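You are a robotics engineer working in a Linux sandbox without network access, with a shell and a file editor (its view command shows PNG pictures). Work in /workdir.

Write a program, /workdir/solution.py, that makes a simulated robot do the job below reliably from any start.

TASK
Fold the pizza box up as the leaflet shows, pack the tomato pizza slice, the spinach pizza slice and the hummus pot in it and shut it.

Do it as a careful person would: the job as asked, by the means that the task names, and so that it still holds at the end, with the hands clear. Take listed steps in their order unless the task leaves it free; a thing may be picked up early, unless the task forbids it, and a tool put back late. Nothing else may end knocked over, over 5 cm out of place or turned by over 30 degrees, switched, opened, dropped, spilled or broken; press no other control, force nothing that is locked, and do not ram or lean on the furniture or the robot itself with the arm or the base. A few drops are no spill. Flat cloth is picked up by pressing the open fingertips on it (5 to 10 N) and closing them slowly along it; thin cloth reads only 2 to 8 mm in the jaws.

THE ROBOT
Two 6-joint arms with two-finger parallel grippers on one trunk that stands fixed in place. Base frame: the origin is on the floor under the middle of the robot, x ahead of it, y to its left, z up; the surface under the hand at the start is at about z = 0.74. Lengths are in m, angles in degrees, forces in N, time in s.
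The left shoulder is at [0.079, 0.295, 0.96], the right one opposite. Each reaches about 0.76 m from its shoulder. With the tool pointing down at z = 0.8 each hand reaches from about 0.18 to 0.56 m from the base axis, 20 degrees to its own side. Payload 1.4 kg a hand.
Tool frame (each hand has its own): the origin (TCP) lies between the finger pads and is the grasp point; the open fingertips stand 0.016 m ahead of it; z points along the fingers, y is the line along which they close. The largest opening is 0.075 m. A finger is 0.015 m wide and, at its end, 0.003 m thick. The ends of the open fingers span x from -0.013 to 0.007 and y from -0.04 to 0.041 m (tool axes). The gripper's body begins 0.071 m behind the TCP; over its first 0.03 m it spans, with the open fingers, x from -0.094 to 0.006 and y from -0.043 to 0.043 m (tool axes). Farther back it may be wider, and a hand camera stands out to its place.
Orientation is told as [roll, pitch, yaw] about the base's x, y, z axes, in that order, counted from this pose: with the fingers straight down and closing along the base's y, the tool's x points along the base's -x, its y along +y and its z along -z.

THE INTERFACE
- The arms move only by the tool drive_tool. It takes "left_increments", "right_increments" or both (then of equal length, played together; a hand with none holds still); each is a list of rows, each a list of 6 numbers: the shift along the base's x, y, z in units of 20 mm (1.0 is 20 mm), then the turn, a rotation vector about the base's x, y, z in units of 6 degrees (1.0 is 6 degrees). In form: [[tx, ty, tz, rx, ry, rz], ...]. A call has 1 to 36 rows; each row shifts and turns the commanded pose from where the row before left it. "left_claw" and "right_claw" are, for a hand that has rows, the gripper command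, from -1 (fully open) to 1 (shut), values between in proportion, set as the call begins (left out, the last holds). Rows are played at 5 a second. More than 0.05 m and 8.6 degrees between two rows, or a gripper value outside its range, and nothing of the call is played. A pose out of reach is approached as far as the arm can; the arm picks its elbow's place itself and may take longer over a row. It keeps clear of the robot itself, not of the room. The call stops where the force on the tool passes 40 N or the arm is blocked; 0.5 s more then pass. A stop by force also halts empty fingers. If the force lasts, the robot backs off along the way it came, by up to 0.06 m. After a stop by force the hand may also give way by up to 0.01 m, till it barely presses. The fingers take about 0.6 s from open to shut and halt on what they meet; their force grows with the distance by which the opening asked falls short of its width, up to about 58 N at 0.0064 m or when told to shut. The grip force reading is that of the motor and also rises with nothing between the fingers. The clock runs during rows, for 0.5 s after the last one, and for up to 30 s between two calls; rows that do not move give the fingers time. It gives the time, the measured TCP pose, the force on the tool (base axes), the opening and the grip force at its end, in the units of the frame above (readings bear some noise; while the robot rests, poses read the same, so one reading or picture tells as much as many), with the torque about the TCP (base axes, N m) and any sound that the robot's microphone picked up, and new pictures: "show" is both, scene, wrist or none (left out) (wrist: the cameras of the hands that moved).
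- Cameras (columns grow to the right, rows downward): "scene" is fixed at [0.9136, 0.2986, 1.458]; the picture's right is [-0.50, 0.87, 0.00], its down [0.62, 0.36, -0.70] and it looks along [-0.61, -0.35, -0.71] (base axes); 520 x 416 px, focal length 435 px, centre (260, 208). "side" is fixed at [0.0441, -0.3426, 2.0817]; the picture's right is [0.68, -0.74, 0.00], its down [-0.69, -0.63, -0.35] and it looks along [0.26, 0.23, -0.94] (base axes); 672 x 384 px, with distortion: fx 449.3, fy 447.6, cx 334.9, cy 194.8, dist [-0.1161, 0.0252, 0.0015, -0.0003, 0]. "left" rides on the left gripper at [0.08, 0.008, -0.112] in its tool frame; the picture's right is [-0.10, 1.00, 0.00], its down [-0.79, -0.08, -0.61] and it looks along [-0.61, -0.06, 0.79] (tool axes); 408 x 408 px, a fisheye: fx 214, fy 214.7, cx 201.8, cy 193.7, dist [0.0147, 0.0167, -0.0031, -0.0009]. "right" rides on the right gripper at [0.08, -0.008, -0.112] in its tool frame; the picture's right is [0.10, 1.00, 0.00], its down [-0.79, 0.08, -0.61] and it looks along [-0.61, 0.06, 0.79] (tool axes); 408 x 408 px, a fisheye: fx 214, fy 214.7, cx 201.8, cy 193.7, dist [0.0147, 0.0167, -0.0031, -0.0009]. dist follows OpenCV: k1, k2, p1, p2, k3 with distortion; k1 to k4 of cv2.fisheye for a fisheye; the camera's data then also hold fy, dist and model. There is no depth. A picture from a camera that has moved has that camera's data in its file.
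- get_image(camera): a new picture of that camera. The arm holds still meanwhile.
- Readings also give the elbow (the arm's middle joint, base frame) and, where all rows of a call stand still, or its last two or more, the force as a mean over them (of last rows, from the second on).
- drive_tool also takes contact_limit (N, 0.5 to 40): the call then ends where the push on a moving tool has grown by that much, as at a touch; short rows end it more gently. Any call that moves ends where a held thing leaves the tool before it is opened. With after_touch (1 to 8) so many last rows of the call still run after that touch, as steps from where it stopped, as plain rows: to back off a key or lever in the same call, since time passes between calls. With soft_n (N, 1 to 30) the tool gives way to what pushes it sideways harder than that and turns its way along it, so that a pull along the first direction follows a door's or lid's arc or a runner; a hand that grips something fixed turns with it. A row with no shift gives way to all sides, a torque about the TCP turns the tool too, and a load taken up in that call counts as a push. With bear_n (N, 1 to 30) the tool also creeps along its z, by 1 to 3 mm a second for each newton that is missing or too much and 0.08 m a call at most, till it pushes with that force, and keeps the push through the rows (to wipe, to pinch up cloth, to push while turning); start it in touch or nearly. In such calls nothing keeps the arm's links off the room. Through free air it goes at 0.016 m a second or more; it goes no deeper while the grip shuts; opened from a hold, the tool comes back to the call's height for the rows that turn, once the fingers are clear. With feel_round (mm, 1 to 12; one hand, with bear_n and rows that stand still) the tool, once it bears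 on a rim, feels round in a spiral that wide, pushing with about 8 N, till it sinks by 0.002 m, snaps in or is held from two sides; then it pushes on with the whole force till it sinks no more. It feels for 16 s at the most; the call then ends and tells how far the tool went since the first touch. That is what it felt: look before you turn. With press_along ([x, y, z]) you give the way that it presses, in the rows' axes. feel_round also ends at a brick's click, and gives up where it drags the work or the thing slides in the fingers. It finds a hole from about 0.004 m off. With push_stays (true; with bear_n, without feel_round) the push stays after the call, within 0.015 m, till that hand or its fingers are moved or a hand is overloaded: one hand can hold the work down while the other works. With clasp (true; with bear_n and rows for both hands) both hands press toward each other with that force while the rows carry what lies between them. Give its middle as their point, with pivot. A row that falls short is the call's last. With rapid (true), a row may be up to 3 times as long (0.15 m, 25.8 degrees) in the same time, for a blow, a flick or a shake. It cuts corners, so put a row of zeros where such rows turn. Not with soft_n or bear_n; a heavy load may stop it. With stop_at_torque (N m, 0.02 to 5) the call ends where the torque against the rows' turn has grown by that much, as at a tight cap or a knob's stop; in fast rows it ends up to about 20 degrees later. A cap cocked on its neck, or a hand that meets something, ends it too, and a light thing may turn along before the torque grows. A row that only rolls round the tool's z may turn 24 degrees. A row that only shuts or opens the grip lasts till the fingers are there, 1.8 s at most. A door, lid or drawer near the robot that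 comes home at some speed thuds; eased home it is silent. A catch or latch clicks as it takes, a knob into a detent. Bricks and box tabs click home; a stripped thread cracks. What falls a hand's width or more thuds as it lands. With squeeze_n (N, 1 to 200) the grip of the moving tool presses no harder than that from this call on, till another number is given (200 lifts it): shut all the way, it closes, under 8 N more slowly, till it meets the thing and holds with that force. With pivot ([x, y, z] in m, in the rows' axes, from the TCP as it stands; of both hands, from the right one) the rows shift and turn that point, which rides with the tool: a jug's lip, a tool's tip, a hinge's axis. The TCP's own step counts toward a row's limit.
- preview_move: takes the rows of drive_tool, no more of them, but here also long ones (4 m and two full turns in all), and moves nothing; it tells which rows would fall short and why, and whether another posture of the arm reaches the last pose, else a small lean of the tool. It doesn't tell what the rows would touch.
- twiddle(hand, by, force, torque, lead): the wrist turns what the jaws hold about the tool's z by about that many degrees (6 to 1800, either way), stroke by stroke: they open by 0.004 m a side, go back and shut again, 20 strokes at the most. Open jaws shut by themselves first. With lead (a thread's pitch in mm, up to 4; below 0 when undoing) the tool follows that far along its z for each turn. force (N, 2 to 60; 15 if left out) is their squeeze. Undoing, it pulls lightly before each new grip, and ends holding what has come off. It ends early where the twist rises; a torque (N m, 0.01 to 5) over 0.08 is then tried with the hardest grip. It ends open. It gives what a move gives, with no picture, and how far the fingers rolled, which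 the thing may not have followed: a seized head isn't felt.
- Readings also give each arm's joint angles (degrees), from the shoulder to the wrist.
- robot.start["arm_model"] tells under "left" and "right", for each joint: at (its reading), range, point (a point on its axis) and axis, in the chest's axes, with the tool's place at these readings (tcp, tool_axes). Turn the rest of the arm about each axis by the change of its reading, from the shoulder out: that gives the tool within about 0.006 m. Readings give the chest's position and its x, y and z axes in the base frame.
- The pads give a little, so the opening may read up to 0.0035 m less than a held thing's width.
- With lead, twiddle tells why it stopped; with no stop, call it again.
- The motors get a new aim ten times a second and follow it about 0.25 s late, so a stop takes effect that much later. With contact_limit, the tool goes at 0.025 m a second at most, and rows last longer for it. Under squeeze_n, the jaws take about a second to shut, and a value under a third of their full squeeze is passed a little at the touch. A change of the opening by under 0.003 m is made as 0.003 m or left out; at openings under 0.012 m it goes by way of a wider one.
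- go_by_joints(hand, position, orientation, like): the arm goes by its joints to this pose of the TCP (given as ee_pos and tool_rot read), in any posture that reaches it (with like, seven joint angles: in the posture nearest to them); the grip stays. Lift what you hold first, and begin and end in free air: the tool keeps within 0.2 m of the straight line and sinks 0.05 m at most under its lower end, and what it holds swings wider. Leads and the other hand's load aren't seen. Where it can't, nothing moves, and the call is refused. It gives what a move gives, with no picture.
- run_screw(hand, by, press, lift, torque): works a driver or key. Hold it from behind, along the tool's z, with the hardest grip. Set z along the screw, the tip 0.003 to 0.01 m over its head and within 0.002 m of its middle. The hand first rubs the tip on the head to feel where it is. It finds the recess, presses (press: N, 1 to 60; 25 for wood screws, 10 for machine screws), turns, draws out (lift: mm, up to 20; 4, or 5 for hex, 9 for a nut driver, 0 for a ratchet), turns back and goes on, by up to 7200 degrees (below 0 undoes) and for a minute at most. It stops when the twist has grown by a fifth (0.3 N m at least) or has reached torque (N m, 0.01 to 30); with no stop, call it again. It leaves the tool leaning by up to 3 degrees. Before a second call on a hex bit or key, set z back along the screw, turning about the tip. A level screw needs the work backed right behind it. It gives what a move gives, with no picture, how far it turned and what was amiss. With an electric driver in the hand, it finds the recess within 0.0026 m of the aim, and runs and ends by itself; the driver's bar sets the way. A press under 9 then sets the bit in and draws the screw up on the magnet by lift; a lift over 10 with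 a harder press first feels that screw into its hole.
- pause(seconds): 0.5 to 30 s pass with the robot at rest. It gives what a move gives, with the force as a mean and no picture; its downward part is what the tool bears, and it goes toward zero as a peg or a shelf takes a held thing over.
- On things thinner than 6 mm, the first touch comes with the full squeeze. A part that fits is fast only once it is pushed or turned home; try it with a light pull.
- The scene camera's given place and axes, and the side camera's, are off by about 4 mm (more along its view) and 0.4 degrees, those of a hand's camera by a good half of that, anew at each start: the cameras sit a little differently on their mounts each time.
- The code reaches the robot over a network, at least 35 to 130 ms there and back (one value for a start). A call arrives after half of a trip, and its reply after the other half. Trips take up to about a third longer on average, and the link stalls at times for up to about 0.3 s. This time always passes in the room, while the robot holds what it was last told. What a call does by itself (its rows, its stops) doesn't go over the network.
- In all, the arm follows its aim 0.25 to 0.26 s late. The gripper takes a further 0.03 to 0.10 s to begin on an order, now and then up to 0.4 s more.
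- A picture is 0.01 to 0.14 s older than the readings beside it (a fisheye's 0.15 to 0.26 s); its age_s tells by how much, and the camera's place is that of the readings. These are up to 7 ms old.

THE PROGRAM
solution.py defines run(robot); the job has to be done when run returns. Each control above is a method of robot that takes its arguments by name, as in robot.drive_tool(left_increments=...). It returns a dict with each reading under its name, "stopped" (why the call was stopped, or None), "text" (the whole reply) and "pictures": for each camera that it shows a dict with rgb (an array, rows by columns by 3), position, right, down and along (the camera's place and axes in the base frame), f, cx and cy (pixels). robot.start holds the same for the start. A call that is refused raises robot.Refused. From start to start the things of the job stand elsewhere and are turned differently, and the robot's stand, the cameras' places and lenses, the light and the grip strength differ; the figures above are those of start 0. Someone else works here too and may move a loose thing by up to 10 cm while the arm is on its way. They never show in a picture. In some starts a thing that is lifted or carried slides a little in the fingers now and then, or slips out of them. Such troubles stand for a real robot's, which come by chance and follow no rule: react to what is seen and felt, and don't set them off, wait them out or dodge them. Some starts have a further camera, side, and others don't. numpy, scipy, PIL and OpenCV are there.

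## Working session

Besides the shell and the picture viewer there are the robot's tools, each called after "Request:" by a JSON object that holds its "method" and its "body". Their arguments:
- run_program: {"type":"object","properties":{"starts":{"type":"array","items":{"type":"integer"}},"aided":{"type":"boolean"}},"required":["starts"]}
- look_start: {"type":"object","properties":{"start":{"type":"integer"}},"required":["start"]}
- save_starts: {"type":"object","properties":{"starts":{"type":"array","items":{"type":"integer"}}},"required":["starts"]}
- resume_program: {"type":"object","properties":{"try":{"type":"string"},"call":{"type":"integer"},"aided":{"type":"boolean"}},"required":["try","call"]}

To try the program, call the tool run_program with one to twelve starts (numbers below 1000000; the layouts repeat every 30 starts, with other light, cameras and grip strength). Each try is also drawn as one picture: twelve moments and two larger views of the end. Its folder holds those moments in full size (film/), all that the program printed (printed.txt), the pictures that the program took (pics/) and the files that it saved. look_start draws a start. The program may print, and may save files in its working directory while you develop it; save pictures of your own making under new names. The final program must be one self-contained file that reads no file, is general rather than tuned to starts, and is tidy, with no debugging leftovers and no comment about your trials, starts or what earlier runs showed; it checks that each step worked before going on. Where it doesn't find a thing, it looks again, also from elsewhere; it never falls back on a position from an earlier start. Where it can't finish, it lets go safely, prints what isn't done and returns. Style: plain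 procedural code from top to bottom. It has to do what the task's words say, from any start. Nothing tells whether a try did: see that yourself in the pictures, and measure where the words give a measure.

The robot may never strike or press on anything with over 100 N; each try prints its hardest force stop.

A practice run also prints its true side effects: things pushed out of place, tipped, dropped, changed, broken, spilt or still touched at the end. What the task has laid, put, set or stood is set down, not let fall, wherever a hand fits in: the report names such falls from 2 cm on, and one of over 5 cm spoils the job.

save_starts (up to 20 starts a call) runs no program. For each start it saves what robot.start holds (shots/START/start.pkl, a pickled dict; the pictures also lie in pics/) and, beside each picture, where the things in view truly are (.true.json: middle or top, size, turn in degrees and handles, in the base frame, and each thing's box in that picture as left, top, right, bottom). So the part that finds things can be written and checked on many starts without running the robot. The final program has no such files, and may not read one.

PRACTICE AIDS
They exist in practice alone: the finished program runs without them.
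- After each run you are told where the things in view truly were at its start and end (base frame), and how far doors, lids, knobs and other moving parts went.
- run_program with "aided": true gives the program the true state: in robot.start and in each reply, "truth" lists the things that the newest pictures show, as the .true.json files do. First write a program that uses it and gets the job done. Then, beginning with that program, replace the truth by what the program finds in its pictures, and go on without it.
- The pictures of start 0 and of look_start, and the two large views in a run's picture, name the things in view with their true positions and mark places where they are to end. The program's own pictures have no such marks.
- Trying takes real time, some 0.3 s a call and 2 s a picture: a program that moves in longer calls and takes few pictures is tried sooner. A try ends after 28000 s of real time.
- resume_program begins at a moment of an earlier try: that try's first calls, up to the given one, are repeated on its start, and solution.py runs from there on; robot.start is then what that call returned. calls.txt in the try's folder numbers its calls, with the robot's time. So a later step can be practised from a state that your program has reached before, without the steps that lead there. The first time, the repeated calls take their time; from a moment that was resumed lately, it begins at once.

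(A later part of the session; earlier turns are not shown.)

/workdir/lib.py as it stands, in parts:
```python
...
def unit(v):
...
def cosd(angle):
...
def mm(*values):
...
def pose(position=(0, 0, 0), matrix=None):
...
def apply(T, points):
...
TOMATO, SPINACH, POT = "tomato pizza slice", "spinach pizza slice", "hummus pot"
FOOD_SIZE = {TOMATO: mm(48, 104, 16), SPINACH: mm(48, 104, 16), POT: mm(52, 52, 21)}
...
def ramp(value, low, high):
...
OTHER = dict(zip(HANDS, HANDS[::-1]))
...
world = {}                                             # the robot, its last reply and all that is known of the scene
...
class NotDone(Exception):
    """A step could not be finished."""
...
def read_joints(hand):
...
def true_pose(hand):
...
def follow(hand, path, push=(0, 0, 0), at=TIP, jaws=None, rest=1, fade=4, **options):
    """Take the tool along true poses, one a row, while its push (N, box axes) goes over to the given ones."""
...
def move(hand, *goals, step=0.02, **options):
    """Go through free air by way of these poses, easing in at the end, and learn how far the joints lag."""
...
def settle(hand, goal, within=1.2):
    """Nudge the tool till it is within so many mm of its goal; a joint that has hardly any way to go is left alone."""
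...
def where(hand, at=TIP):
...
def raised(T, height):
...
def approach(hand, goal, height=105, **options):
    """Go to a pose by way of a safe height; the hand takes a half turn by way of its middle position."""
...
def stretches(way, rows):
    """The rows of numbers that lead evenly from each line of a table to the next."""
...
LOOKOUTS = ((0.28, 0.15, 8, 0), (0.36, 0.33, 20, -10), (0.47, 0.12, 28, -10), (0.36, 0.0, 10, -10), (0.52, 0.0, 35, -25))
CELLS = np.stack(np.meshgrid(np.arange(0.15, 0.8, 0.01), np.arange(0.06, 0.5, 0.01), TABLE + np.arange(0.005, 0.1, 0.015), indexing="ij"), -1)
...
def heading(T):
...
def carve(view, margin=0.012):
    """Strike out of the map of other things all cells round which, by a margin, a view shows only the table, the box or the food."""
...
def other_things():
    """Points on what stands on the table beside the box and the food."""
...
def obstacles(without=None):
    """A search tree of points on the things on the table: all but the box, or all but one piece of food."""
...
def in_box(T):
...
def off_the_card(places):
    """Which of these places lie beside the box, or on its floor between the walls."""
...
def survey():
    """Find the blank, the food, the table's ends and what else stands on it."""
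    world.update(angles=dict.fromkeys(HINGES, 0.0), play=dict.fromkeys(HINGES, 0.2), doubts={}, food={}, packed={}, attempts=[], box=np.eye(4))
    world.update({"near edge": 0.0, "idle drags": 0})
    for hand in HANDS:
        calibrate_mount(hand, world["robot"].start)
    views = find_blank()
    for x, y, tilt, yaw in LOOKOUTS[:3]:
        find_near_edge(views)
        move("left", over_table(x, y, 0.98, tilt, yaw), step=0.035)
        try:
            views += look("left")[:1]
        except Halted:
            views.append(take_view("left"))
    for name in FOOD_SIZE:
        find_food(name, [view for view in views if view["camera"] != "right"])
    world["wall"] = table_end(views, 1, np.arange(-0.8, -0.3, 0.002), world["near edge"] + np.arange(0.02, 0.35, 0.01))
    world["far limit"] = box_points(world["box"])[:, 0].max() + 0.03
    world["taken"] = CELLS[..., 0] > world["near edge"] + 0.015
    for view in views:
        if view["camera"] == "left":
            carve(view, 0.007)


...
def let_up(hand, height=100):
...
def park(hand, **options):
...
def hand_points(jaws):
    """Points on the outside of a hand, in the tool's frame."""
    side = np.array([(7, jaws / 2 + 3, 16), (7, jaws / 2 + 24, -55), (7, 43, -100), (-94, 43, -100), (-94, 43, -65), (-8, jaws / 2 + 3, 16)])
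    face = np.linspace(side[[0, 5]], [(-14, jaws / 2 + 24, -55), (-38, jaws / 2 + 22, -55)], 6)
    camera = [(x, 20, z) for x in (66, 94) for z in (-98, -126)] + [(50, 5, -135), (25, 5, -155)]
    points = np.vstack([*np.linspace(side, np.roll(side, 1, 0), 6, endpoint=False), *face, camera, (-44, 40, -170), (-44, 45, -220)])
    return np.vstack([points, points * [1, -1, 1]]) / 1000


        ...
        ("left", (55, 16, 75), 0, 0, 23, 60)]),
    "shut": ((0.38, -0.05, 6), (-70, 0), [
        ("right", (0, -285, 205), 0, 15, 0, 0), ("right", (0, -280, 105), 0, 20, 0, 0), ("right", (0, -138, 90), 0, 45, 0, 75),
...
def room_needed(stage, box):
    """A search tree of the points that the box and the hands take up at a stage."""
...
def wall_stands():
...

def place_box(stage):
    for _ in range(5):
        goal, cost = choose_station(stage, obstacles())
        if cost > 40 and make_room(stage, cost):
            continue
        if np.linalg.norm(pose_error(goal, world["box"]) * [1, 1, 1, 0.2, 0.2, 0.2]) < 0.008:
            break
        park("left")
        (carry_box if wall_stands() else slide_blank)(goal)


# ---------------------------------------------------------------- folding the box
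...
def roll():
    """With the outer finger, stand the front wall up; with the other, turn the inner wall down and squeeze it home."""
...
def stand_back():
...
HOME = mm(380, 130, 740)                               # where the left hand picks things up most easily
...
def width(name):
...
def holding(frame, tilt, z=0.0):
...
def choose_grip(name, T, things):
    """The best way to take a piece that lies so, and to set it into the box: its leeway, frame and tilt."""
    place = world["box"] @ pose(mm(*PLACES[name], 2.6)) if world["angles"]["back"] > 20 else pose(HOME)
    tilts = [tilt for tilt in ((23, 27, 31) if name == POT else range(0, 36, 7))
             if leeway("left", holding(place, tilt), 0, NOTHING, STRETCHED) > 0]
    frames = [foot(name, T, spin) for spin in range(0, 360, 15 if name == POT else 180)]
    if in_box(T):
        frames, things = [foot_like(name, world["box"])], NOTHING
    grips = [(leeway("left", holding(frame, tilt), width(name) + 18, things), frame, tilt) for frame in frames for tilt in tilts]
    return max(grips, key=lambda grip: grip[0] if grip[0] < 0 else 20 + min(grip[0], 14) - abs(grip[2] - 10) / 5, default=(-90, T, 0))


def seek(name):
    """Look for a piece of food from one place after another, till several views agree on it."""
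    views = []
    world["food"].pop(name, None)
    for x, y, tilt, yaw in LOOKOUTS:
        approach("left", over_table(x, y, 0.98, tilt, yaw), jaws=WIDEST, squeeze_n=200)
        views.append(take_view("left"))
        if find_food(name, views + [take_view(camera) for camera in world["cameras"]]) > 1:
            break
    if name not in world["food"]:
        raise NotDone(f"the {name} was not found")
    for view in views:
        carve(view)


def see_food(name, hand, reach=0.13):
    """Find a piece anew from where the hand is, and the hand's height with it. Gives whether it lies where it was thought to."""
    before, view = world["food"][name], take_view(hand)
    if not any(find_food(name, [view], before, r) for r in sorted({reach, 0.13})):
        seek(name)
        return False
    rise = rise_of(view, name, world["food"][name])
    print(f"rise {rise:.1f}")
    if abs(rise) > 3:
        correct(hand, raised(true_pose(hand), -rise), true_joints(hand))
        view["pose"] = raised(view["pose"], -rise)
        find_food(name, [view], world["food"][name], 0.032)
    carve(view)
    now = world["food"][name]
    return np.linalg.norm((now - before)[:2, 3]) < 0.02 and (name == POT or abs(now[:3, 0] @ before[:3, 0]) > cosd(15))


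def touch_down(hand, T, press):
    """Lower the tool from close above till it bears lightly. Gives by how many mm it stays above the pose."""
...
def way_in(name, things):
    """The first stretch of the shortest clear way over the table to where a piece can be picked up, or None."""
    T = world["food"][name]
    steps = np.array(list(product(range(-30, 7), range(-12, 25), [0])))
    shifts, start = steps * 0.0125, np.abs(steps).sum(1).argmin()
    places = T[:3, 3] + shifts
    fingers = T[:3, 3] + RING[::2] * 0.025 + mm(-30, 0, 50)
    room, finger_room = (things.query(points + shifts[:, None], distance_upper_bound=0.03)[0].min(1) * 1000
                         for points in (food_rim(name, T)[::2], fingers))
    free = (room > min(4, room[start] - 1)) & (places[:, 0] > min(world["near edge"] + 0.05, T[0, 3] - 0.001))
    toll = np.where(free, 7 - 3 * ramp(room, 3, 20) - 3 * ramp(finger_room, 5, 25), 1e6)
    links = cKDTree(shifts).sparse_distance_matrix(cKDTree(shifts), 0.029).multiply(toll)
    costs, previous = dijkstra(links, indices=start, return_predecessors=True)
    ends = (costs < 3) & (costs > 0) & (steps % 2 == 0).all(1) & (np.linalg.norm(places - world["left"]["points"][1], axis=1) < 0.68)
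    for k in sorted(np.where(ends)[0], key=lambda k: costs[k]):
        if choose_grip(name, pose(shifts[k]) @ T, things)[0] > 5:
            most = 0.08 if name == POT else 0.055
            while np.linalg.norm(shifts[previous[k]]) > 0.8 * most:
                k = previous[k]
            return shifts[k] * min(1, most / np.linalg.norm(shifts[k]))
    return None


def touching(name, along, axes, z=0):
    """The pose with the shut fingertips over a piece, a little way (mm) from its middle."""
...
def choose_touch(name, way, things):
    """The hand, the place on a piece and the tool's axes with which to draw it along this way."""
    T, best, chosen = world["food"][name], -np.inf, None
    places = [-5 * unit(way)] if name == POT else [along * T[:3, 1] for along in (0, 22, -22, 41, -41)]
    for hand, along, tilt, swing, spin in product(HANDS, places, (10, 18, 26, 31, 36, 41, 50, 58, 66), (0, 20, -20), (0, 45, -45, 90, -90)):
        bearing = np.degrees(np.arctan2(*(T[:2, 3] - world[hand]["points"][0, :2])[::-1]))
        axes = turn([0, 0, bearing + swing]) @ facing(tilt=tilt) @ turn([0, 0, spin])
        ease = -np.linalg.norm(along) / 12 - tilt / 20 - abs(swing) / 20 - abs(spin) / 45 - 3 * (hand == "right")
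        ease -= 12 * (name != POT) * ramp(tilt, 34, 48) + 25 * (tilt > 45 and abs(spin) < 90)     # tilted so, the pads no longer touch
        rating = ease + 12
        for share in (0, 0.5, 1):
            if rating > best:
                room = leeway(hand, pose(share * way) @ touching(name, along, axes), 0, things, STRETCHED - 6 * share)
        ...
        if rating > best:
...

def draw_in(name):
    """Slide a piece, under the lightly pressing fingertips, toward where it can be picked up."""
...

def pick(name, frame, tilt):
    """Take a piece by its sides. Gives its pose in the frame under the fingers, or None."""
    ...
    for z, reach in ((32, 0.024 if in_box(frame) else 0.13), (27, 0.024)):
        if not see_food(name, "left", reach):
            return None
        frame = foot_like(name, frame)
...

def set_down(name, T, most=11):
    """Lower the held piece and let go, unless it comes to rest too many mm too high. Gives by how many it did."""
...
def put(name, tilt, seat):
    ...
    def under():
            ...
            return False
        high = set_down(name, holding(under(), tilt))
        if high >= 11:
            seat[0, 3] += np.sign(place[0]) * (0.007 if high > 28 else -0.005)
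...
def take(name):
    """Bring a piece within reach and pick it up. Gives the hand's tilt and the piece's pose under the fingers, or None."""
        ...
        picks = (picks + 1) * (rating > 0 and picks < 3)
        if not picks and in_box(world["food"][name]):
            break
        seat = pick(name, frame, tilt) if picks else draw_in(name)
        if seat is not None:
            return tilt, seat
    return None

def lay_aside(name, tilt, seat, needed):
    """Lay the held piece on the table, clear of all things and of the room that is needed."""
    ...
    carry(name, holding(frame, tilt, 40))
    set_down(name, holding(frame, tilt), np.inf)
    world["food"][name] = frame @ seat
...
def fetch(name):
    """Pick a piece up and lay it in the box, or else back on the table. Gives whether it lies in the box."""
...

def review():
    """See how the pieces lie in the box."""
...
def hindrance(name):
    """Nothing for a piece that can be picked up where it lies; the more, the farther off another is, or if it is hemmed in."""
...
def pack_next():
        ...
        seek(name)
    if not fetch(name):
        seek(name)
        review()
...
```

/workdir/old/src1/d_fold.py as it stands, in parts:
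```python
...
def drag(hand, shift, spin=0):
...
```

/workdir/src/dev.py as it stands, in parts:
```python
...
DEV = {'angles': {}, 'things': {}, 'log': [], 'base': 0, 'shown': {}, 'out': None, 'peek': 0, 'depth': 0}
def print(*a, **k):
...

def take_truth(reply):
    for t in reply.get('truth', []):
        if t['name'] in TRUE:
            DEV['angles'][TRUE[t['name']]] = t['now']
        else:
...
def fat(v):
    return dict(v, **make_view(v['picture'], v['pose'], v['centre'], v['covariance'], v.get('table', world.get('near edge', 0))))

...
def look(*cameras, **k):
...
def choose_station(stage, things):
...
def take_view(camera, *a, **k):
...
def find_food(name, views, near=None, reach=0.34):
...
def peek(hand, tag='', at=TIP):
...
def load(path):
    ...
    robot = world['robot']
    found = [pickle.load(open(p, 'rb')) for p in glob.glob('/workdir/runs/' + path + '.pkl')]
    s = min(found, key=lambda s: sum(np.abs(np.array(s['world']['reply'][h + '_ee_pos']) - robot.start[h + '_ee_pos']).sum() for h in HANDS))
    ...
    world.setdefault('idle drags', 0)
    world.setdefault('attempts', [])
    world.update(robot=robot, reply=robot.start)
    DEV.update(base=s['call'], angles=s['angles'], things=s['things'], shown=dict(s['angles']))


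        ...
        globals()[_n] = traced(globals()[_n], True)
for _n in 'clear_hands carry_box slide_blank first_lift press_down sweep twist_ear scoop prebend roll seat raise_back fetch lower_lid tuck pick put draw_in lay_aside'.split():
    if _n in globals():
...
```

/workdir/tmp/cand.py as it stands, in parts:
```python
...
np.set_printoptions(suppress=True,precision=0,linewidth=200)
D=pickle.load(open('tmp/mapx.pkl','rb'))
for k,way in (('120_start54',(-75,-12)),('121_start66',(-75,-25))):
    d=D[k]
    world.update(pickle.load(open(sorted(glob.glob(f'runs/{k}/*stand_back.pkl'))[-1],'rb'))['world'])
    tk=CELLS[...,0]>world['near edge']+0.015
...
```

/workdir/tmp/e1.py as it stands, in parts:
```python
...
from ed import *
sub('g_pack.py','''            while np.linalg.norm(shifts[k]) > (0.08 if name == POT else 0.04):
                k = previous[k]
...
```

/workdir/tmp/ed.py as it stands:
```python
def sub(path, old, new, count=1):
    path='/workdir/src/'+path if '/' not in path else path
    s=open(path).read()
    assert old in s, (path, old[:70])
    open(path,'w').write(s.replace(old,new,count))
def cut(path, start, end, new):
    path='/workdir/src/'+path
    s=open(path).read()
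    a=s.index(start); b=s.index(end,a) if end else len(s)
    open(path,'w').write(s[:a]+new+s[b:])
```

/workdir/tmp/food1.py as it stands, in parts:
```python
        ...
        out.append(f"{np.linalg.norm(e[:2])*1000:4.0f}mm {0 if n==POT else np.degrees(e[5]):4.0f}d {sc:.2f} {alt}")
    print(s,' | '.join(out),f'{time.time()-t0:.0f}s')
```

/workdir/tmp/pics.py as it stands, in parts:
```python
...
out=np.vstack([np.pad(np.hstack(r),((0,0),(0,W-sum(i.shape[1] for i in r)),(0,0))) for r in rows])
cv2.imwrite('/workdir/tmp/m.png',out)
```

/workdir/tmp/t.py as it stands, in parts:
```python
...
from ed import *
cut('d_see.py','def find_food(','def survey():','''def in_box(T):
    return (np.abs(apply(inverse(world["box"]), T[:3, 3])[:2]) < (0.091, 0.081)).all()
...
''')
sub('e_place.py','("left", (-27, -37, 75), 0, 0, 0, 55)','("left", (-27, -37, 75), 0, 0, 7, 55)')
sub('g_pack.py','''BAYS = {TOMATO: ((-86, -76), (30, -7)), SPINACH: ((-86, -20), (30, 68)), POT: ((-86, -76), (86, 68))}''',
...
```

```bash
cd /workdir; cp -r src tmp/src122; python3 - <<'EOF'
import sys; sys.path.insert(0,'/workdir/tmp')
from ed import sub
sub('d_see.py','carve(view, 0.007)','carve(view, 0.005)')
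sub('d_see.py','world.update({"near edge": 0.0, "idle drags": 0})','world.update({"near edge": 0.0, "idle drags": 0, "stage": None, "just sought": False})')
sub('e_place.py','''    points = np.vstack([*np.linspace(side, np.roll(side, 1, 0), 6, endpoint=False), *face, camera, (-44, 40, -170), (-44, 45, -220)])
''','''    rail = np.linspace((7, 43, -70), (-68, 43, -70), 4)
    points = np.vstack([*np.linspace(side, np.roll(side, 1, 0), 6, endpoint=False), *face, camera, rail, (-44, 40, -170), (-44, 45, -220)])
''')
sub('e_place.py','''    "shut": ((0.38''','''    "aside": ((0.38, -0.2, 6), (-70, 0), [("right", (-91, 0, 30), 90, 0, 0, 40)]),
    "shut": ((0.38''')
sub('e_place.py','''def place_box(stage):
    for _''','''def place_box(stage):
    world["stage"] = None
    for _''')
sub('e_place.py','''        (carry_box if wall_stands() else slide_blank)(goal)
''','''        (carry_box if wall_stands() else slide_blank)(goal)
    world["stage"] = stage
''')
sub('g_pack.py','''if world["angles"]["back"] > 20 else pose(HOME)''','''if world["stage"] == "pack" else pose(HOME)''')
sub('g_pack.py','''        views.append(take_view("left"))
        if find_food(name, views +''','''        views.append(take_view("left") if views else look("left")[0])
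        if find_food(name, views +''')
sub('g_pack.py','''        raise NotDone(f"the {name} was not found")
    for view''','''        raise NotDone(f"the {name} was not found")
    world["just sought"] = True
    for view''')
sub('g_pack.py','''def see_food(name, hand, reach=0.13):
    """Find a piece anew from where the hand is, and the hand's height with it. Gives whether it lies where it was thought to."""
    before, view = world["food"][name], take_view(hand)
    if not any(find_food(name, [view], before, r) for r in sorted({reach, 0.13})):
        seek(name)
        return False
''','''def see_food(name, hand, reach=0.13, just_seen=False):
    """Find a piece anew from where the hand is, and the hand's height with it. Gives whether it lies where it was thought to.
    One that does not show is sought from elsewhere, unless it was seen a moment ago."""
    before, view = world["food"][name], take_view(hand)
    just_seen, world["just sought"] = just_seen or world["just sought"], False
    if not any(find_food(name, [view], before, r) for r in sorted({reach, 0.13})):
        if not just_seen:
            seek(name)
        return just_seen
''')
sub('g_pack.py','''    toll = np.where(free, 7 - 3 * ramp(room, 3, 20) - 3 * ramp(finger_room, 5, 25), 1e6)''','''    toll = np.where(free, 5 - 3 * ramp(room, 3, 20) - ramp(finger_room, 5, 25), 1e6)''')
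sub('g_pack.py','(costs < 3)','(costs < 0.6)')
sub('g_pack.py','places = [-5 * unit(way)]','places = [-9 * unit(way)]')
s=open('src/g_pack.py').read()
a=s.index('def draw_in(name):'); b=s.index('def pick(name')
s=s[:a]+'''def drag(name, hand, along, axes, way):
    """Lower the shut fingertips on a piece, and draw it along this way under their light pressure."""
    offset, follows = world[hand]["offset"], 0.94
    press = 4 if name == POT else min(3.8, 2.6 + 0.4 * world["idle drags"])
    for z, reach in ((26, 0.13), (14, 0.024)):
        if not see_food(name, hand, reach, z < 26):
            return
        move(hand, touching(name, along, axes, z))
        settle(hand, touching(name, along, axes, z), 3)
    start = world["food"][name][:3, 3]
    if -600 * FOOD_SIZE[name][2] < touch_down(hand, touching(name, along, axes), press) < 12:
        T, push = true_pose(hand), press * (0.5 * unit(way) @ world["box"][:3, :3] - [0, 0, 1])
        for shares in stretches(np.linspace(0, 1 / follows, int(np.linalg.norm(way) / 0.0113) + 2), 4):
            risen = (true_pose(hand) - T)[2, 3] * 1000
            if risen > -5:
                follow(hand, [raised(pose(share * way) @ T, risen) for share in shares], push, fade=1, rest=0)
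                print(f"  tip {(true_pose(hand) - T)[:3, 3] * 1000} J3 {read_joints(hand)[2]:.0f}")
                DEV['peek'] and peek(hand, 'drag')
        world["food"][name] = pose((true_pose(hand) - T)[:3, 3] * [follows, follows, 0]) @ world["food"][name]
    else:
        world[hand]["offset"] = offset
    print(f"dragged {way * 1000} tip {apply(true_pose(hand), mm(7, 0, 16)) * 1000} true {DEV['things'].get(name, {}).get('centre')}")
    let_up(hand, 80)
    see_food(name, hand)
    world["idle drags"] = (world["idle drags"] + 1) * ((world["food"][name][:3, 3] - start) @ way < 0.3 * way @ way)


def draw_in(name):
    """Slide a piece a stretch toward where it can be picked up. Gives False if the box has to make way first."""
    things = obstacles(name)
    way = way_in(name, things)
    if way is None and world["stage"] == "pack":
        return False
    way = 0.02 * unit((HOME - world["food"][name][:3, 3]) * [1, 1, 0]) if way is None else way
    hand, along, axes = choose_touch(name, way, things)
    if name == POT and -axes[2, 2] < cosd(45):                                                       # so flat a push may tip it
        way = way * min(1, 0.025 / np.linalg.norm(way))
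    park(OTHER[hand])
    approach(hand, touching(name, along, axes, 60), 105 if hand == "left" else 200, jaws=0, squeeze_n=200)
    drag(name, hand, along, axes, way)
    park("right")
    return True


'''+s[b:]
open('src/g_pack.py','w').write(s)
sub('g_pack.py','''        if not see_food(name, "left", reach):
            return None''','''        if not see_food(name, "left", reach, z < 32):
            return None''')
sub('g_pack.py','''        if not picks and in_box(world["food"][name]):
            break
        seat = pick(name, frame, tilt) if picks else draw_in(name)
        if seat is not None:
            return tilt, seat
''','''        if picks:
            seat = pick(name, frame, tilt)
            if seat is not None:
                return tilt, seat
        elif in_box(world["food"][name]) or not draw_in(name):
            break
''')
sub('g_pack.py','def set_down(name, T, most=11):','def set_down(name, T, most=np.inf):')
sub('g_pack.py','set_down(name, holding(frame, tilt), np.inf)','set_down(name, holding(frame, tilt))')
sub('g_pack.py','''        high = set_down(name, holding(under(), tilt))
        if high >= 11:''','''        most = 11 - tries_left * (name == POT)
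        high = set_down(name, holding(under(), tilt), most)
        if high >= most:''')
sub('g_pack.py','''def review():''','''def bring_round(name):
    """Take the box out of the way for a while, and lay a piece that it hemmed in within easy reach."""
    station = world["box"]
    place_box("aside")
    park("right")
    held = take(name)
    if held:
        lay_aside(name, *held, room_needed("pack", station))


def review():''')
sub('g_pack.py','''    if not fetch(name):
        seek(name)''','''    if hindrance(name) > 1 and not in_box(world["food"][name]):
        bring_round(name)
    elif not fetch(name):
        seek(name)''')
sub('dev.py','''    world.setdefault('attempts', [])
''','''    world.setdefault('attempts', [])
    world.setdefault('stage', None)
    world.setdefault('just sought', False)
''')
sub('dev.py','''            take_truth(reply)
            if name ==''','''            take_truth(reply)
            if reply.get('t', 0) > 3500:
                raise KeyboardInterrupt('TOO LONG')
            if name ==''')
sub('dev.py',"draw_in lay_aside'","draw_in lay_aside bring_round'")
EOF
./build.py - < tmp/all.txt
cat > tmp/plan.py <<'EOF'
import sys,glob,pickle,numpy as np,time
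sys.path.insert(0,'/workdir')
import lib
from lib import *
np.set_printoptions(suppress=True,precision=0,linewidth=200)
D=pickle.load(open('tmp/mapx.pkl','rb'))
lib.print=lambda *a,**k: rec.append(a[0])
import builtins
keys=[k for k in D if len(sys.argv)<3 or k in sys.argv[2:]]
if len(sys.argv)==2: keys=keys[int(sys.argv[1])::2]
for k in keys:
    d=D[k]
    fs=sorted(glob.glob(f'runs/{k}/*stand_back.pkl'))
    if not fs: continue
    t0=time.time()
    world.update(pickle.load(open(fs[-1],'rb'))['world'])
    tk=CELLS[...,0]>world['near edge']+0.015
    for r in d['first']: tk=tk&(r<0.005)
    world['taken']=tk
    true=cKDTree(np.vstack([apply(d['B'],np.array([[x,y,z] for x in np.arange(-0.02,0.049,0.004) for y in (-0.066,-0.022,0.022,0.066) for z in ((0.075,0.068) if x>0 else np.arange(0.02,0.08,0.005))]))]))
    line=[]; rec=[]
    world['box']=station=choose_station('pack',cKDTree(other_things()))[0]
    while world['food']:
        world['stage']='pack'; world['box']=station
        name=min(world['food'],key=hindrance)
        s=name[0]+str((world['food'][name][:2,3]*1000).round().astype(int).tolist())+':'
        if hindrance(name)>1:
            world['box'],c=choose_station('aside',obstacles()); world['stage']='aside'
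            s+=f" ASIDE{(world['box'][:2,3]*1000).round().astype(int).tolist()}c{c:.0f}"
        for i in range(10):
            rec=[]
            things=obstacles(name)
            r,frame,tilt=choose_grip(name,world['food'][name],things)
            if r>0:
                s+=f" G{r:.0f}/{true.query(apply(holding(frame,tilt),hand_points(width(name)+18)))[0].min()*1000:.0f}"; break
            way=way_in(name,things)
            if way is None: s+=' NOWAY'; break
            hand,along,axes=choose_touch(name,way,things)
            c=min(true.query(apply(pose(f*way)@touching(name,along,axes),hand_points(0)))[0].min() for f in (0,.25,.5,.75,1))*1000
            s+=f" {(way[:2]*1000).round().astype(int).tolist()}{hand[0]}{rec[0].split()[2]}"+(f"/c{c:.0f}" if c<25 else '')
            world['food'][name]=pose(way)@world['food'][name]
        if 'ASIDE' in s or s.count('[')>1 or 'NOWAY' in s: line.append(s)
        world['food'].pop(name)
    builtins.print(k[4:],'L%d'%(int(k[9:])%30),f'{time.time()-t0:.0f}s',' | '.join(line).replace(', ',','),flush=True)
EOF
(python3 tmp/plan.py 0 > tmp/p0.txt 2>&1 & python3 tmp/plan.py 1 > tmp/p1.txt 2>&1; wait); cat tmp/p0.txt tmp/p1.txt
```

```text
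2447 lines
start30 L0 2s 
start32 L2 32s h[639,-38]: [-80,0]r1.1 [-25,0]l8.4 G6/82
start52 L22 14s h[692,194]: [-50,0]l7.5 G8/59
start55 L25 15s s[477,72]: [-25,0]l0.9 G10/27 | h[622,31]: [-25,25]l6.6 G6/22
start57 L27 2s s[342,77]: [0,25]l9.4 G11/73
start59 L29 5s t[380,239]: [-25,0]l6.7 G7/42 | s[568,117]: [-50,0]l10.7 G9/26
start46 L16 1s 
start50 L20 2s 
start66 L6 42s t[409,106]: [-25,49]l4.6 G14/64 | h[716,126]: [-75,-25]l-41.0/c3 [-50,-25]l0.7/c20 G6/26
start71 L11 2s 
start83 L23 84s s[566,77]: [-38,-38]l9.7 G1/12 | h[720,187]: [-50,-50]l-29.2/c2 [-67,-44]l-2.7/c13 G9/11
start31 L1 8s t[581,103]: [-50,0]l10.7 G7/14
start48 L18 20s h[644,117]: [-25,0]l8.5 G9/28 | s[752,154]: [-50,0]l-5.2/c17 [-50,0]l-1.3/c7 [-49,-25]l5.3/c22 G11/16
start54 L24 32s s[600,103]: [0,-25]l2.7/c20 G9/23 | h[750,117]: [-75,-12]l-38.5/c7 [-75,-12]l-3.9 G6/13
start56 L26 2s 
start58 L28 44s s[578,93]: [-49,-25]l10.7 G10/23 | h[718,115]: [-75,0]l0.7 [-25,0]l9.2 G9/41
start63 L3 2s 
start49 L19 25s h[637,51]: [-50,0]l3.7 G10/37
start65 L5 2s 
start67 L7 33s h[596,55]: [-50,-25]l1.9/c23 G12/29 | s[686,50]: ASIDE[380,-200]c0 [-38,-25]l-4.6/c20 [-38,-25]l0.3 [-38,-25]l5.9 [-49,-25]l8.7 G10/20
start72 L12 2s 
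start78 L18 20s h[646,120]: [-25,0]l8.4 G9/26 | s[755,158]: [-50,0]l-6.4/c14 [-50,0]l-2.9/c4 [-49,-25]l4.9/c20 G8/12
start89 L29 5s t[377,239]: [-25,-25]l7.2 G8/48 | s[565,118]: [-50,0]l10.7 G11/25
```

```bash
cd /workdir; sed -e "s/^keys=.*/keys=sys.argv[1:]/; /^if len(sys.argv)==2/d; s/d=D\[k\]/d=dict(B=pose([0.6,0.2,0.74]))/; /tk=CELLS/d; /for r in d/d; /world\['taken'\]=tk/d" tmp/plan.py > tmp/plan2.py; (python3 tmp/plan2.py 122_start73 122_start96 > tmp/p0.txt 2>&1 & python3 tmp/plan2.py 122_start43 122_start67 > tmp/p1.txt 2>&1; wait); cat tmp/p0.txt tmp/p1.txt; grep -n -B3 -A1 "other arm" runs/122_start96/out.txt | cut -c1-170 | head -30
```

```text
start73 L13 83s t[542,24]: [0,50]l5.9 G6/34 | h[657,11]: [-75,25]l-2.8 G9/27 | s[686,-93]: [-38,-38]r-0.7 [-38,-38]r-3.0 [-44,-33]r-2.6 [-54,-11]r-3.3 [-50,12]r-3.5 [-49,25]r-2.8 G8/222
start96 L6 33s h[718,124]: [-75,-25]l-38.1/c3 [-50,-25]l-0.5/c6 G9/7
start43 L13 88s h[656,15]: [-25,62]r-0.9 [-62,38]l-0.5/c17 [-77,22]l-1.0/c15 G2/37 | s[687,-91]: [-38,-38]r-1.2 NOWAY | t[543,27]: ASIDE[410,-150]c8 [0,25]l10.7 G7/52
start67 L7 30s h[596,55]: [-50,-25]r3.2 G12/58 | s[686,50]: ASIDE[380,-200]c0 [-38,-38]l-4.4/c23 [-38,-25]l-0.8 [-38,-25]r5.5 [-49,-25]l7.6 G13/119
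291-   food#35 hummus 0.63  err [-9. -2.]
292-   food#36 hummus 0.62  err [-9. -3.]
293-   food#37 hummus 0.61  err [ -9. -11.]
294:   NOTE left hand out of reach, approached as far as the arm can: row 8 (row 8: the arm would meet the other arm; short by 0.009 m and 1.0 degrees)
295:   NOTE left hand out of reach, approached as far as the arm can: row 1 (row 1: the arm would meet the other arm; short by 0.014 m and 1.0 degrees)
296:   NOTE left hand out of reach, approached as far as the arm can: row 1 (row 1: the arm would meet the other arm; short by 0.019 m and 1.0 degrees)
297:   NOTE left hand out of reach, approached as far as the arm can: row 1 (row 1: the arm would meet the other arm; short by 0.023 m and 1.0 degrees)
298:   NOTE left hand out of reach, approached as far as the arm can: row 1 (row 1: the arm would meet the other arm; short by 0.027 m and 1.0 degrees)
299:   NOTE left hand out of reach, approached as far as the arm can: row 1 (row 1: the arm would meet the other arm; short by 0.032 m and 1.0 degrees)
300:   NOTE left hand out of reach, approached as far as the arm can: row 1 (row 1: the arm would meet the other arm; short by 0.037 m and 1.0 degrees)
301-   ! Halted a pose was out of reach
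--
423-   food#74 hummus 1.19  err [9. 3.]
424-   gap [-301.9 -349.1   11.6] turn [-49.7   9.9  46.7] lead [-24.7 -66.4  70.   25.7   2.7 -82.6] steps [13. 18. 29. 34. 29. 29. 29. 30. 29. 29. 29. 29. 29. 29. 29. 2
425-   STOPPED stopped in row 11 (right hand): the force on the tool passed its limit at 40 N (the readin
426:   ! Halted stopped in row 11 (right hand): the force on the tool passed its limit at 40 N (the readings are from after the stop) (hand on the other arm); the command
427:  ! Halted stopped in row 11 (right hand): the force on the tool passed its limit at 40 N (the readings are from after the stop) (hand on the other arm); the commande
428: ! Halted stopped in row 11 (right hand): the force on the tool passed its limit at 40 N (the readings are from after the stop) (hand on the other arm); the commanded
429-> clear_hands 
```

```bash
cd /workdir; python3 - <<'EOF'
import sys; sys.path.insert(0,'/workdir/tmp')
from ed import sub
sub('g_pack.py','''    world["food"].pop(name, None)
    for x, y, tilt, yaw in LOOKOUTS:''','''    world["food"].pop(name, None)
    park("right")
    for x, y, tilt, yaw in LOOKOUTS:''')
sub('g_pack.py','''T[0, 3] - 0.001))
''','''T[0, 3] - 0.001)) & off_the_card(places)
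''')
EOF
./build.py - < tmp/all.txt
cat > tmp/t1.py <<'EOF'
import sys,glob,pickle,numpy as np,time
sys.path.insert(0,'/workdir')
import lib
from lib import *
import builtins
np.set_printoptions(suppress=True,precision=0,linewidth=200)
D=pickle.load(open('tmp/mapx.pkl','rb'))
lib.print=lambda *a,**k: rec.append(a[0])
for k in sys.argv[1:]:
    d=D[k]
    world.update(pickle.load(open(sorted(glob.glob(f'runs/{k}/*stand_back.pkl'))[-1],'rb'))['world'])
    tk=CELLS[...,0]>world['near edge']+0.015
    for r in d['first']: tk=tk&(r<0.005)
    world['taken']=tk; world['stage']='pack'
    true=cKDTree(np.vstack([apply(d['B'],np.array([[x,y,z] for x in np.arange(-0.02,0.049,0.004) for y in (-0.066,-0.022,0.022,0.066) for z in ((0.075,0.068) if x>0 else np.arange(0.02,0.08,0.005))]))]))
    for n in (TOMATO,SPINACH): world['food'].pop(n)
    builtins.print(k,world['food'][POT][:2,3]*1000,'rack',d['B'][:2,3]*1000,heading(d['B']))
    things=obstacles(POT)
    for way in ((-75,-25),(-30,-10),(-15,-25),(-25,-45),(0,-30)):
        way=mm(*way,0); rec=[]
        hand,along,axes=choose_touch(POT,way,things)
        c=[round(true.query(apply(pose(f*way)@touching(POT,along,axes),hand_points(0)))[0].min()*1000) for f in (0,.5,1)]
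        builtins.print('  ',way*1000,rec[0].split()[2],hand,'tilt',round(np.degrees(np.arccos(-axes[2,2]))),axes[:,0].round(1).tolist(),c,flush=True)
EOF
(python3 tmp/t1.py 121_start66 120_start54 > tmp/p0.txt 2>&1 & (python3 tmp/t1.py 121_start83; python3 tmp/plan2.py 122_start73) > tmp/p1.txt 2>&1; wait); cat tmp/p0.txt tmp/p1.txt
```

```text
2448 lines
121_start66 [716. 126.] rack [575. 208.] -90.0
   [-75. -25.   0.] -41.0 left tilt 41 [0.3, 1.0, -0.0] [3, 12, 22]
   [-30. -10.   0.] -6.2 left tilt 50 [-0.1, 1.0, -0.0] [21, 9, 9]
   [-15. -25.   0.] -40.2 left tilt 50 [-0.1, 1.0, -0.0] [19, 12, 7]
   [-25. -45.   0.] -39.9 left tilt 50 [-0.1, 1.0, -0.0] [19, 8, 10]
   [  0. -30.   0.] -40.4 left tilt 50 [-0.1, 1.0, -0.0] [15, 15, 15]
120_start54 [750. 117.] rack [575. 208.] -90.0
   [-75. -25.   0.] -39.0 left tilt 58 [0.3, 1.0, -0.0] [11, 3, 2]
   [-30. -10.   0.] -38.9 left tilt 50 [0.3, 1.0, -0.0] [9, 12, 11]
   [-15. -25.   0.] -38.7 left tilt 50 [0.3, 1.0, -0.0] [5, 12, 21]
   [-25. -45.   0.] -39.3 left tilt 50 [0.3, 1.0, -0.0] [5, 23, 12]
   [  0. -30.   0.] -39.0 left tilt 50 [0.3, 1.0, -0.0] [4, 13, 26]
121_start83 [720. 187.] rack [525. 208.] -90.0
   [-75. -25.   0.] -5.9 left tilt 50 [-0.2, 1.0, -0.0] [24, 8, 7]
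   [-30. -10.   0.] -37.6 left tilt 36 [0.2, 1.0, -0.0] [35, 23, 17]
   [-15. -25.   0.] -2.1 left tilt 36 [0.2, 1.0, -0.0] [30, 26, 22]
   [-25. -45.   0.] -1.9 left tilt 36 [0.2, 1.0, -0.0] [30, 24, 18]
   [  0. -30.   0.] -1.8 left tilt 36 [-0.2, -1.0, -0.0] [33, 33, 33]
start73 L13 55s t[542,24]: [0,50]l5.9 G6/34 | h[657,11]: [-75,25]l-2.8 G9/27 | s[686,-93]: ASIDE[410,-200]c1 [-50,12]r-0.1 [-38,25]r5.5 [-50,12]l6.6 [-25,25]l9.4 G11/50
```

Request:
{"method": "run_program", "body": {"starts": [103,133,97,127,126,113,114,108,112,118,92,109], "aided": true}}

```text
start 103: the program ran to its end; ended at 2290 s after 1161 calls; force stops 1, the hardest at 40 N; side effects: none; picture: runs/123_start103/film.png
truly, at the start (base frame, m): pizza box middle [0.488, -0.26, 0.741], turned -171.0 degrees; tomato pizza slice middle [0.54, 0.026, 0.748], turned 126.0 degrees; pizza box inside top [0.488, -0.262, 0.743], turned -171.0 degrees; spinach pizza slice middle [0.686, -0.092, 0.748], turned -175.0 degrees; hummus pot middle [0.653, 0.013, 0.75], turned 77.0 degrees; pizza box right side middle [0.373, -0.278, 0.741], turned to 0.0 degrees (shut 90.0, open 0.0); pizza box right front ear middle [0.356, -0.172, 0.741], turned to -0.0 degrees (shut 90.0, open 0.0); pizza box right back ear middle [0.39, -0.383, 0.741], turned to 0.0 degrees (shut 90.0, open 0.0); pan support middle [0.509, 0.194, 0.781], turned 90.0 degrees; pizza box front wall middle [0.471, -0.155, 0.741], turned to -0.0 degrees (shut 90.0, open 0.0); small enamel disc middle [0.398, 0.29, 0.747], turned -90.0 degrees; pizza box inner wall middle [0.462, -0.1, 0.741], turned to 0.0 degrees (shut 90.0, open 0.0); pizza box wall top middle [0.466, -0.127, 0.741], turned to -0.0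 degrees (shut 90.0, open 0.0); pizza box back wall middle [0.504, -0.365, 0.741], turned to -0.0 degrees (shut 90.0, open 0.0); pan support middle [0.553, 0.194, 0.781], turned 90.0 degrees; pizza box right lid wing middle [0.416, -0.484, 0.741], turned to 0.0 degrees (shut 90.0, open 0.0)
truly, at the end (base frame, m): pizza box middle [0.409, -0.045, 0.741], turned 179.0 degrees; small enamel disc middle [0.398, 0.29, 0.747], turned -90.0 degrees; small flame crown middle [0.398, 0.362, 0.75], turned -90.0 degrees; pan support middle [0.509, 0.194, 0.781], turned 90.0 degrees; pizza box back wall middle [0.408, -0.128, 0.766], turned to 87.4 degrees (shut 90.0, open 0.0); pizza box wall top middle [0.41, 0.033, 0.79], turned to 90.7 degrees (shut 90.0, open 0.0); pan support middle [0.553, 0.194, 0.781], turned 90.0 degrees; pizza box front wall middle [0.41, 0.036, 0.766], turned to 89.4 degrees (shut 90.0, open 0.0); enamel ring middle [0.508, 0.327, 0.747], turned -90.0 degrees; pizza box right lid wing middle [0.323, -0.048, 0.772], turned to 92.5 degrees (shut 90.0, open 0.0); pizza box lid middle [0.409, -0.053, 0.791], turned to 92.3 degrees (shut 90.0, open 0.0); pizza box lid flap middle [0.41, 0.025, 0.771], turned to 87.2 degrees (shut 90.0, open 0.0); pizza box inner wall middle [0.41, 0.029, 0.766], turned to 88.4 degrees (shut 90.0, open 0.0); pizza box right side middle [0.318, -0.044, 0.766], turned to 89.6 degrees (shut 90.0, open 0.0); pan support middle [0.597, 0.194, 0.781], turned 90.0 degrees; drying block middle [0.575, 0.208, 0.752], turned -90.0 degrees
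truly, parts that move: pizza box right side turns from 90 (shut) to 0 (open) degrees: 0 at the start, 0 to 157.4 on the way, 89.6 at the end; pizza box right front ear turns from 90 (shut) to 0 (open) degrees: -0 at the start, -66 to 161.5 on the way, 89.6 at the end; pizza box right back ear turns from 90 (shut) to 0 (open) degrees: 0 at the start, -65.9 to 160.5 on the way, 89.4 at the end; pizza box front wall turns from 90 (shut) to 0 (open) degrees: -0 at the start, -2.3 to 90.6 on the way, 89.4 at the end; pizza box inner wall turns from 90 (shut) to 0 (open) degrees: 0 at the start, 0 to 109.4 on the way, 88.4 at the end; pizza box wall top turns from 90 (shut) to 0 (open) degrees: -0 at the start, -4.2 to 96.3 on the way, 90.7 at the end; pizza box back wall turns from 90 (shut) to 0 (open) degrees: -0 at the start, -1.2 to 90.5 on the way, 87.4 at the end; pizza box right lid wing turns from 90 (shut) to 0 (open) degrees: 0 at the start, 0 to 163.7 on the way, 92.5 at the end

start 133: the program ran to its end; ended at 2118 s after 1039 calls; force stops 0; side effects: none; picture: runs/123_start133/film.png
truly, at the start (base frame, m): pizza box middle [0.488, -0.26, 0.741], turned -171.0 degrees; tomato pizza slice middle [0.54, 0.026, 0.748], turned 126.0 degrees; pizza box inside top [0.488, -0.262, 0.743], turned -171.0 degrees; spinach pizza slice middle [0.686, -0.092, 0.748], turned -175.0 degrees; hummus pot middle [0.653, 0.013, 0.75], turned 77.0 degrees; pizza box right side middle [0.373, -0.278, 0.741], turned to 0.0 degrees (shut 90.0, open 0.0); pizza box right front ear middle [0.356, -0.172, 0.741], turned to -0.0 degrees (shut 90.0, open 0.0); pizza box front wall middle [0.471, -0.155, 0.741], turned to -0.0 degrees (shut 90.0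, open 0.0); pizza box wall top middle [0.466, -0.127, 0.741], turned to -0.0 degrees (shut 90.0, open 0.0); pizza box right back ear middle [0.39, -0.383, 0.741], turned to 0.0 degrees (shut 90.0, open 0.0); pizza box inner wall middle [0.462, -0.1, 0.741], turned to 0.0 degrees (shut 90.0, open 0.0); pizza box back wall middle [0.504, -0.365, 0.741], turned to -0.0 degrees (shut 90.0, open 0.0); pizza box left side middle [0.602, -0.242, 0.741], turned to 0.0 degrees (shut 90.0, open 0.0); pizza box left front ear middle [0.585, -0.135, 0.741], turned to -0.0 degrees (shut 90.0, open 0.0); pan support middle [0.509, 0.194, 0.781], turned 90.0 degrees; pizza box right lid wing middle [0.416, -0.484, 0.741], turned to 0.0 degrees (shut 90.0, open 0.0)
truly, at the end (base frame, m): small enamel disc middle [0.398, 0.29, 0.747], turned -90.0 degrees; small flame crown middle [0.398, 0.362, 0.75], turned -90.0 degrees; pan support middle [0.509, 0.194, 0.781], turned 90.0 degrees; pizza box back wall middle [0.407, -0.134, 0.766], turned to 87.8 degrees (shut 90.0, open 0.0); pizza box wall top middle [0.412, 0.027, 0.79], turned to 92.2 degrees (shut 90.0, open 0.0); pan support middle [0.553, 0.194, 0.781], turned 90.0 degrees; pizza box right lid wing middle [0.324, -0.053, 0.768], turned to 94.2 degrees (shut 90.0, open 0.0); enamel ring middle [0.508, 0.327, 0.747], turned -90.0 degrees; pizza box lid middle [0.409, -0.058, 0.787], turned to 94.6 degrees (shut 90.0, open 0.0); pizza box front wall middle [0.412, 0.03, 0.766], turned to 89.4 degrees (shut 90.0, open 0.0); pizza box right side middle [0.318, -0.049, 0.766], turned to 89.8 degrees (shut 90.0, open 0.0); pizza box inner wall middle [0.412, 0.023, 0.766], turned to 87.0 degrees (shut 90.0, open 0.0); pizza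 box lid flap middle [0.412, 0.019, 0.764], turned to 85.1 degrees (shut 90.0, open 0.0); pan support middle [0.597, 0.194, 0.781], turned 90.0 degrees; drying block middle [0.575, 0.208, 0.752], turned -90.0 degrees; pizza box left side middle [0.501, -0.054, 0.766], turned to 89.6 degrees (shut 90.0, open 0.0)
truly, parts that move: pizza box right side turns from 90 (shut) to 0 (open) degrees: 0 at the start, 0 to 149.9 on the way, 89.8 at the end; pizza box right front ear turns from 90 (shut) to 0 (open) degrees: -0 at the start, -41.2 to 161.1 on the way, 89.6 at the end; pizza box front wall turns from 90 (shut) to 0 (open) degrees: -0 at the start, -2.6 to 90.7 on the way, 89.4 at the end; pizza box wall top turns from 90 (shut) to 0 (open) degrees: -0 at the start, -4.2 to 104.3 on the way, 92.2 at the end; pizza box right back ear turns from 90 (shut) to 0 (open) degrees: 0 at the start, -41.1 to 160.7 on the way, 89.4 at the end; pizza box inner wall turns from 90 (shut) to 0 (open) degrees: 0 at the start, 0 to 108.9 on the way, 87 at the end; pizza box back wall turns from 90 (shut) to 0 (open) degrees: -0 at the start, -1.2 to 90.5 on the way, 87.8 at the end; pizza box left side turns from 90 (shut) to 0 (open) degrees: 0 at the start, 0 to 140.8 on the way, 89.6 at the end

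start 97: the program ran to its end; ended at 1879 s after 986 calls; force stops 0; side effects: none; picture: runs/123_start97/film.png
truly, at the start (base frame, m): pizza box middle [0.459, -0.171, 0.741], turned 160.0 degrees; tomato pizza slice middle [0.36, 0.145, 0.748], turned -29.0 degrees; pizza box inside top [0.458, -0.173, 0.743], turned 160.0 degrees; spinach pizza slice middle [0.687, 0.049, 0.748], turned 29.0 degrees; hummus pot middle [0.591, 0.056, 0.75], turned -96.0 degrees; pan support middle [0.459, 0.144, 0.781], turned 90.0 degrees; small enamel disc middle [0.348, 0.24, 0.747], turned -90.0 degrees; pan support middle [0.503, 0.144, 0.781], turned 90.0 degrees; pizza box right front ear middle [0.385, -0.031, 0.741], turned to -0.0 degrees (shut 90.0, open 0.0); pizza box right back ear middle [0.314, -0.232, 0.741], turned to 0.0 degrees (shut 90.0, open 0.0); small flame crown middle [0.348, 0.312, 0.75], turned -90.0 degrees; pizza box right side middle [0.349, -0.132, 0.741], turned to 0.0 degrees (shut 90.0, open 0.0); pan support middle [0.547, 0.144, 0.781], turned 90.0 degrees; drying block middle [0.525, 0.158, 0.752], turned -90.0 degrees; enamel ring middle [0.458, 0.277, 0.747], turned -90.0 degrees; pizza box right lid wing middle [0.288, -0.334, 0.741], turned to 0.0 degrees (shut 90.0, open 0.0)
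truly, at the end (base frame, m): pizza box inside top [0.369, -0.088, 0.743], turned -177.0 degrees; small enamel disc middle [0.348, 0.24, 0.747], turned -90.0 degrees; small flame crown middle [0.348, 0.312, 0.75], turned -90.0 degrees; pizza box back wall middle [0.373, -0.169, 0.766], turned to 87.6 degrees (shut 90.0, open 0.0); pan support middle [0.459, 0.145, 0.781], turned 91.0 degrees; pizza box lid middle [0.369, -0.094, 0.787], turned to 94.8 degrees (shut 90.0, open 0.0); pizza box right lid wing middle [0.282, -0.096, 0.768], turned to 90.1 degrees (shut 90.0, open 0.0); enamel ring middle [0.458, 0.277, 0.747], turned -90.0 degrees; pizza box right side middle [0.277, -0.091, 0.766], turned to 89.9 degrees (shut 90.0, open 0.0); pan support middle [0.503, 0.144, 0.781], turned 90.0 degrees; pizza box wall top middle [0.364, -0.008, 0.79], turned to 92.8 degrees (shut 90.0, open 0.0); pan support middle [0.547, 0.144, 0.781], turned 90.0 degrees; pizza box left lid wing middle [0.454, -0.087, 0.768], turned to 94.0 degrees (shut 90.0, open 0.0); drying block middle [0.525, 0.158, 0.752], turned -90.0 degrees; pizza box front wall middle [0.364, -0.005, 0.766], turned to 89.4 degrees (shut 90.0, open 0.0); pizza box left side middle [0.46, -0.082, 0.766], turned to 89.6 degrees (shut 90.0, open 0.0)
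truly, parts that move: pizza box right front ear turns from 90 (shut) to 0 (open) degrees: -0 at the start, -63.5 to 160.5 on the way, 89.6 at the end; pizza box right back ear turns from 90 (shut) to 0 (open) degrees: 0 at the start, -63.5 to 160.5 on the way, 89.4 at the end; pizza box right side turns from 90 (shut) to 0 (open) degrees: 0 at the start, 0 to 156.4 on the way, 89.9 at the end; pizza box right lid wing turns from 90 (shut) to 0 (open) degrees: 0 at the start, 0 to 162.4 on the way, 90.1 at the end; pizza box back wall turns from 90 (shut) to 0 (open) degrees: -0 at the start, -1.2 to 90.5 on the way, 87.6 at the end; pizza box lid turns from 90 (shut) to 0 (open) degrees: 0 at the start, -0.9 to 94.8 on the way, 94.8 at the end; pizza box lid flap turns from 90 (shut) to 0 (open) degrees: 0 at the start, 0 to 108.9 on the way, 84.9 at the end; pizza box left lid wing turns from 90 (shut) to 0 (open) degrees: 0 at the start, 0 to 164.6 on the way, 94 at the end

start 127: the program ran to its end; ended at 1859 s after 964 calls; force stops 0; side effects: tomato pizza slice was let fall 2 cm into its place; picture: runs/123_start127/film.png
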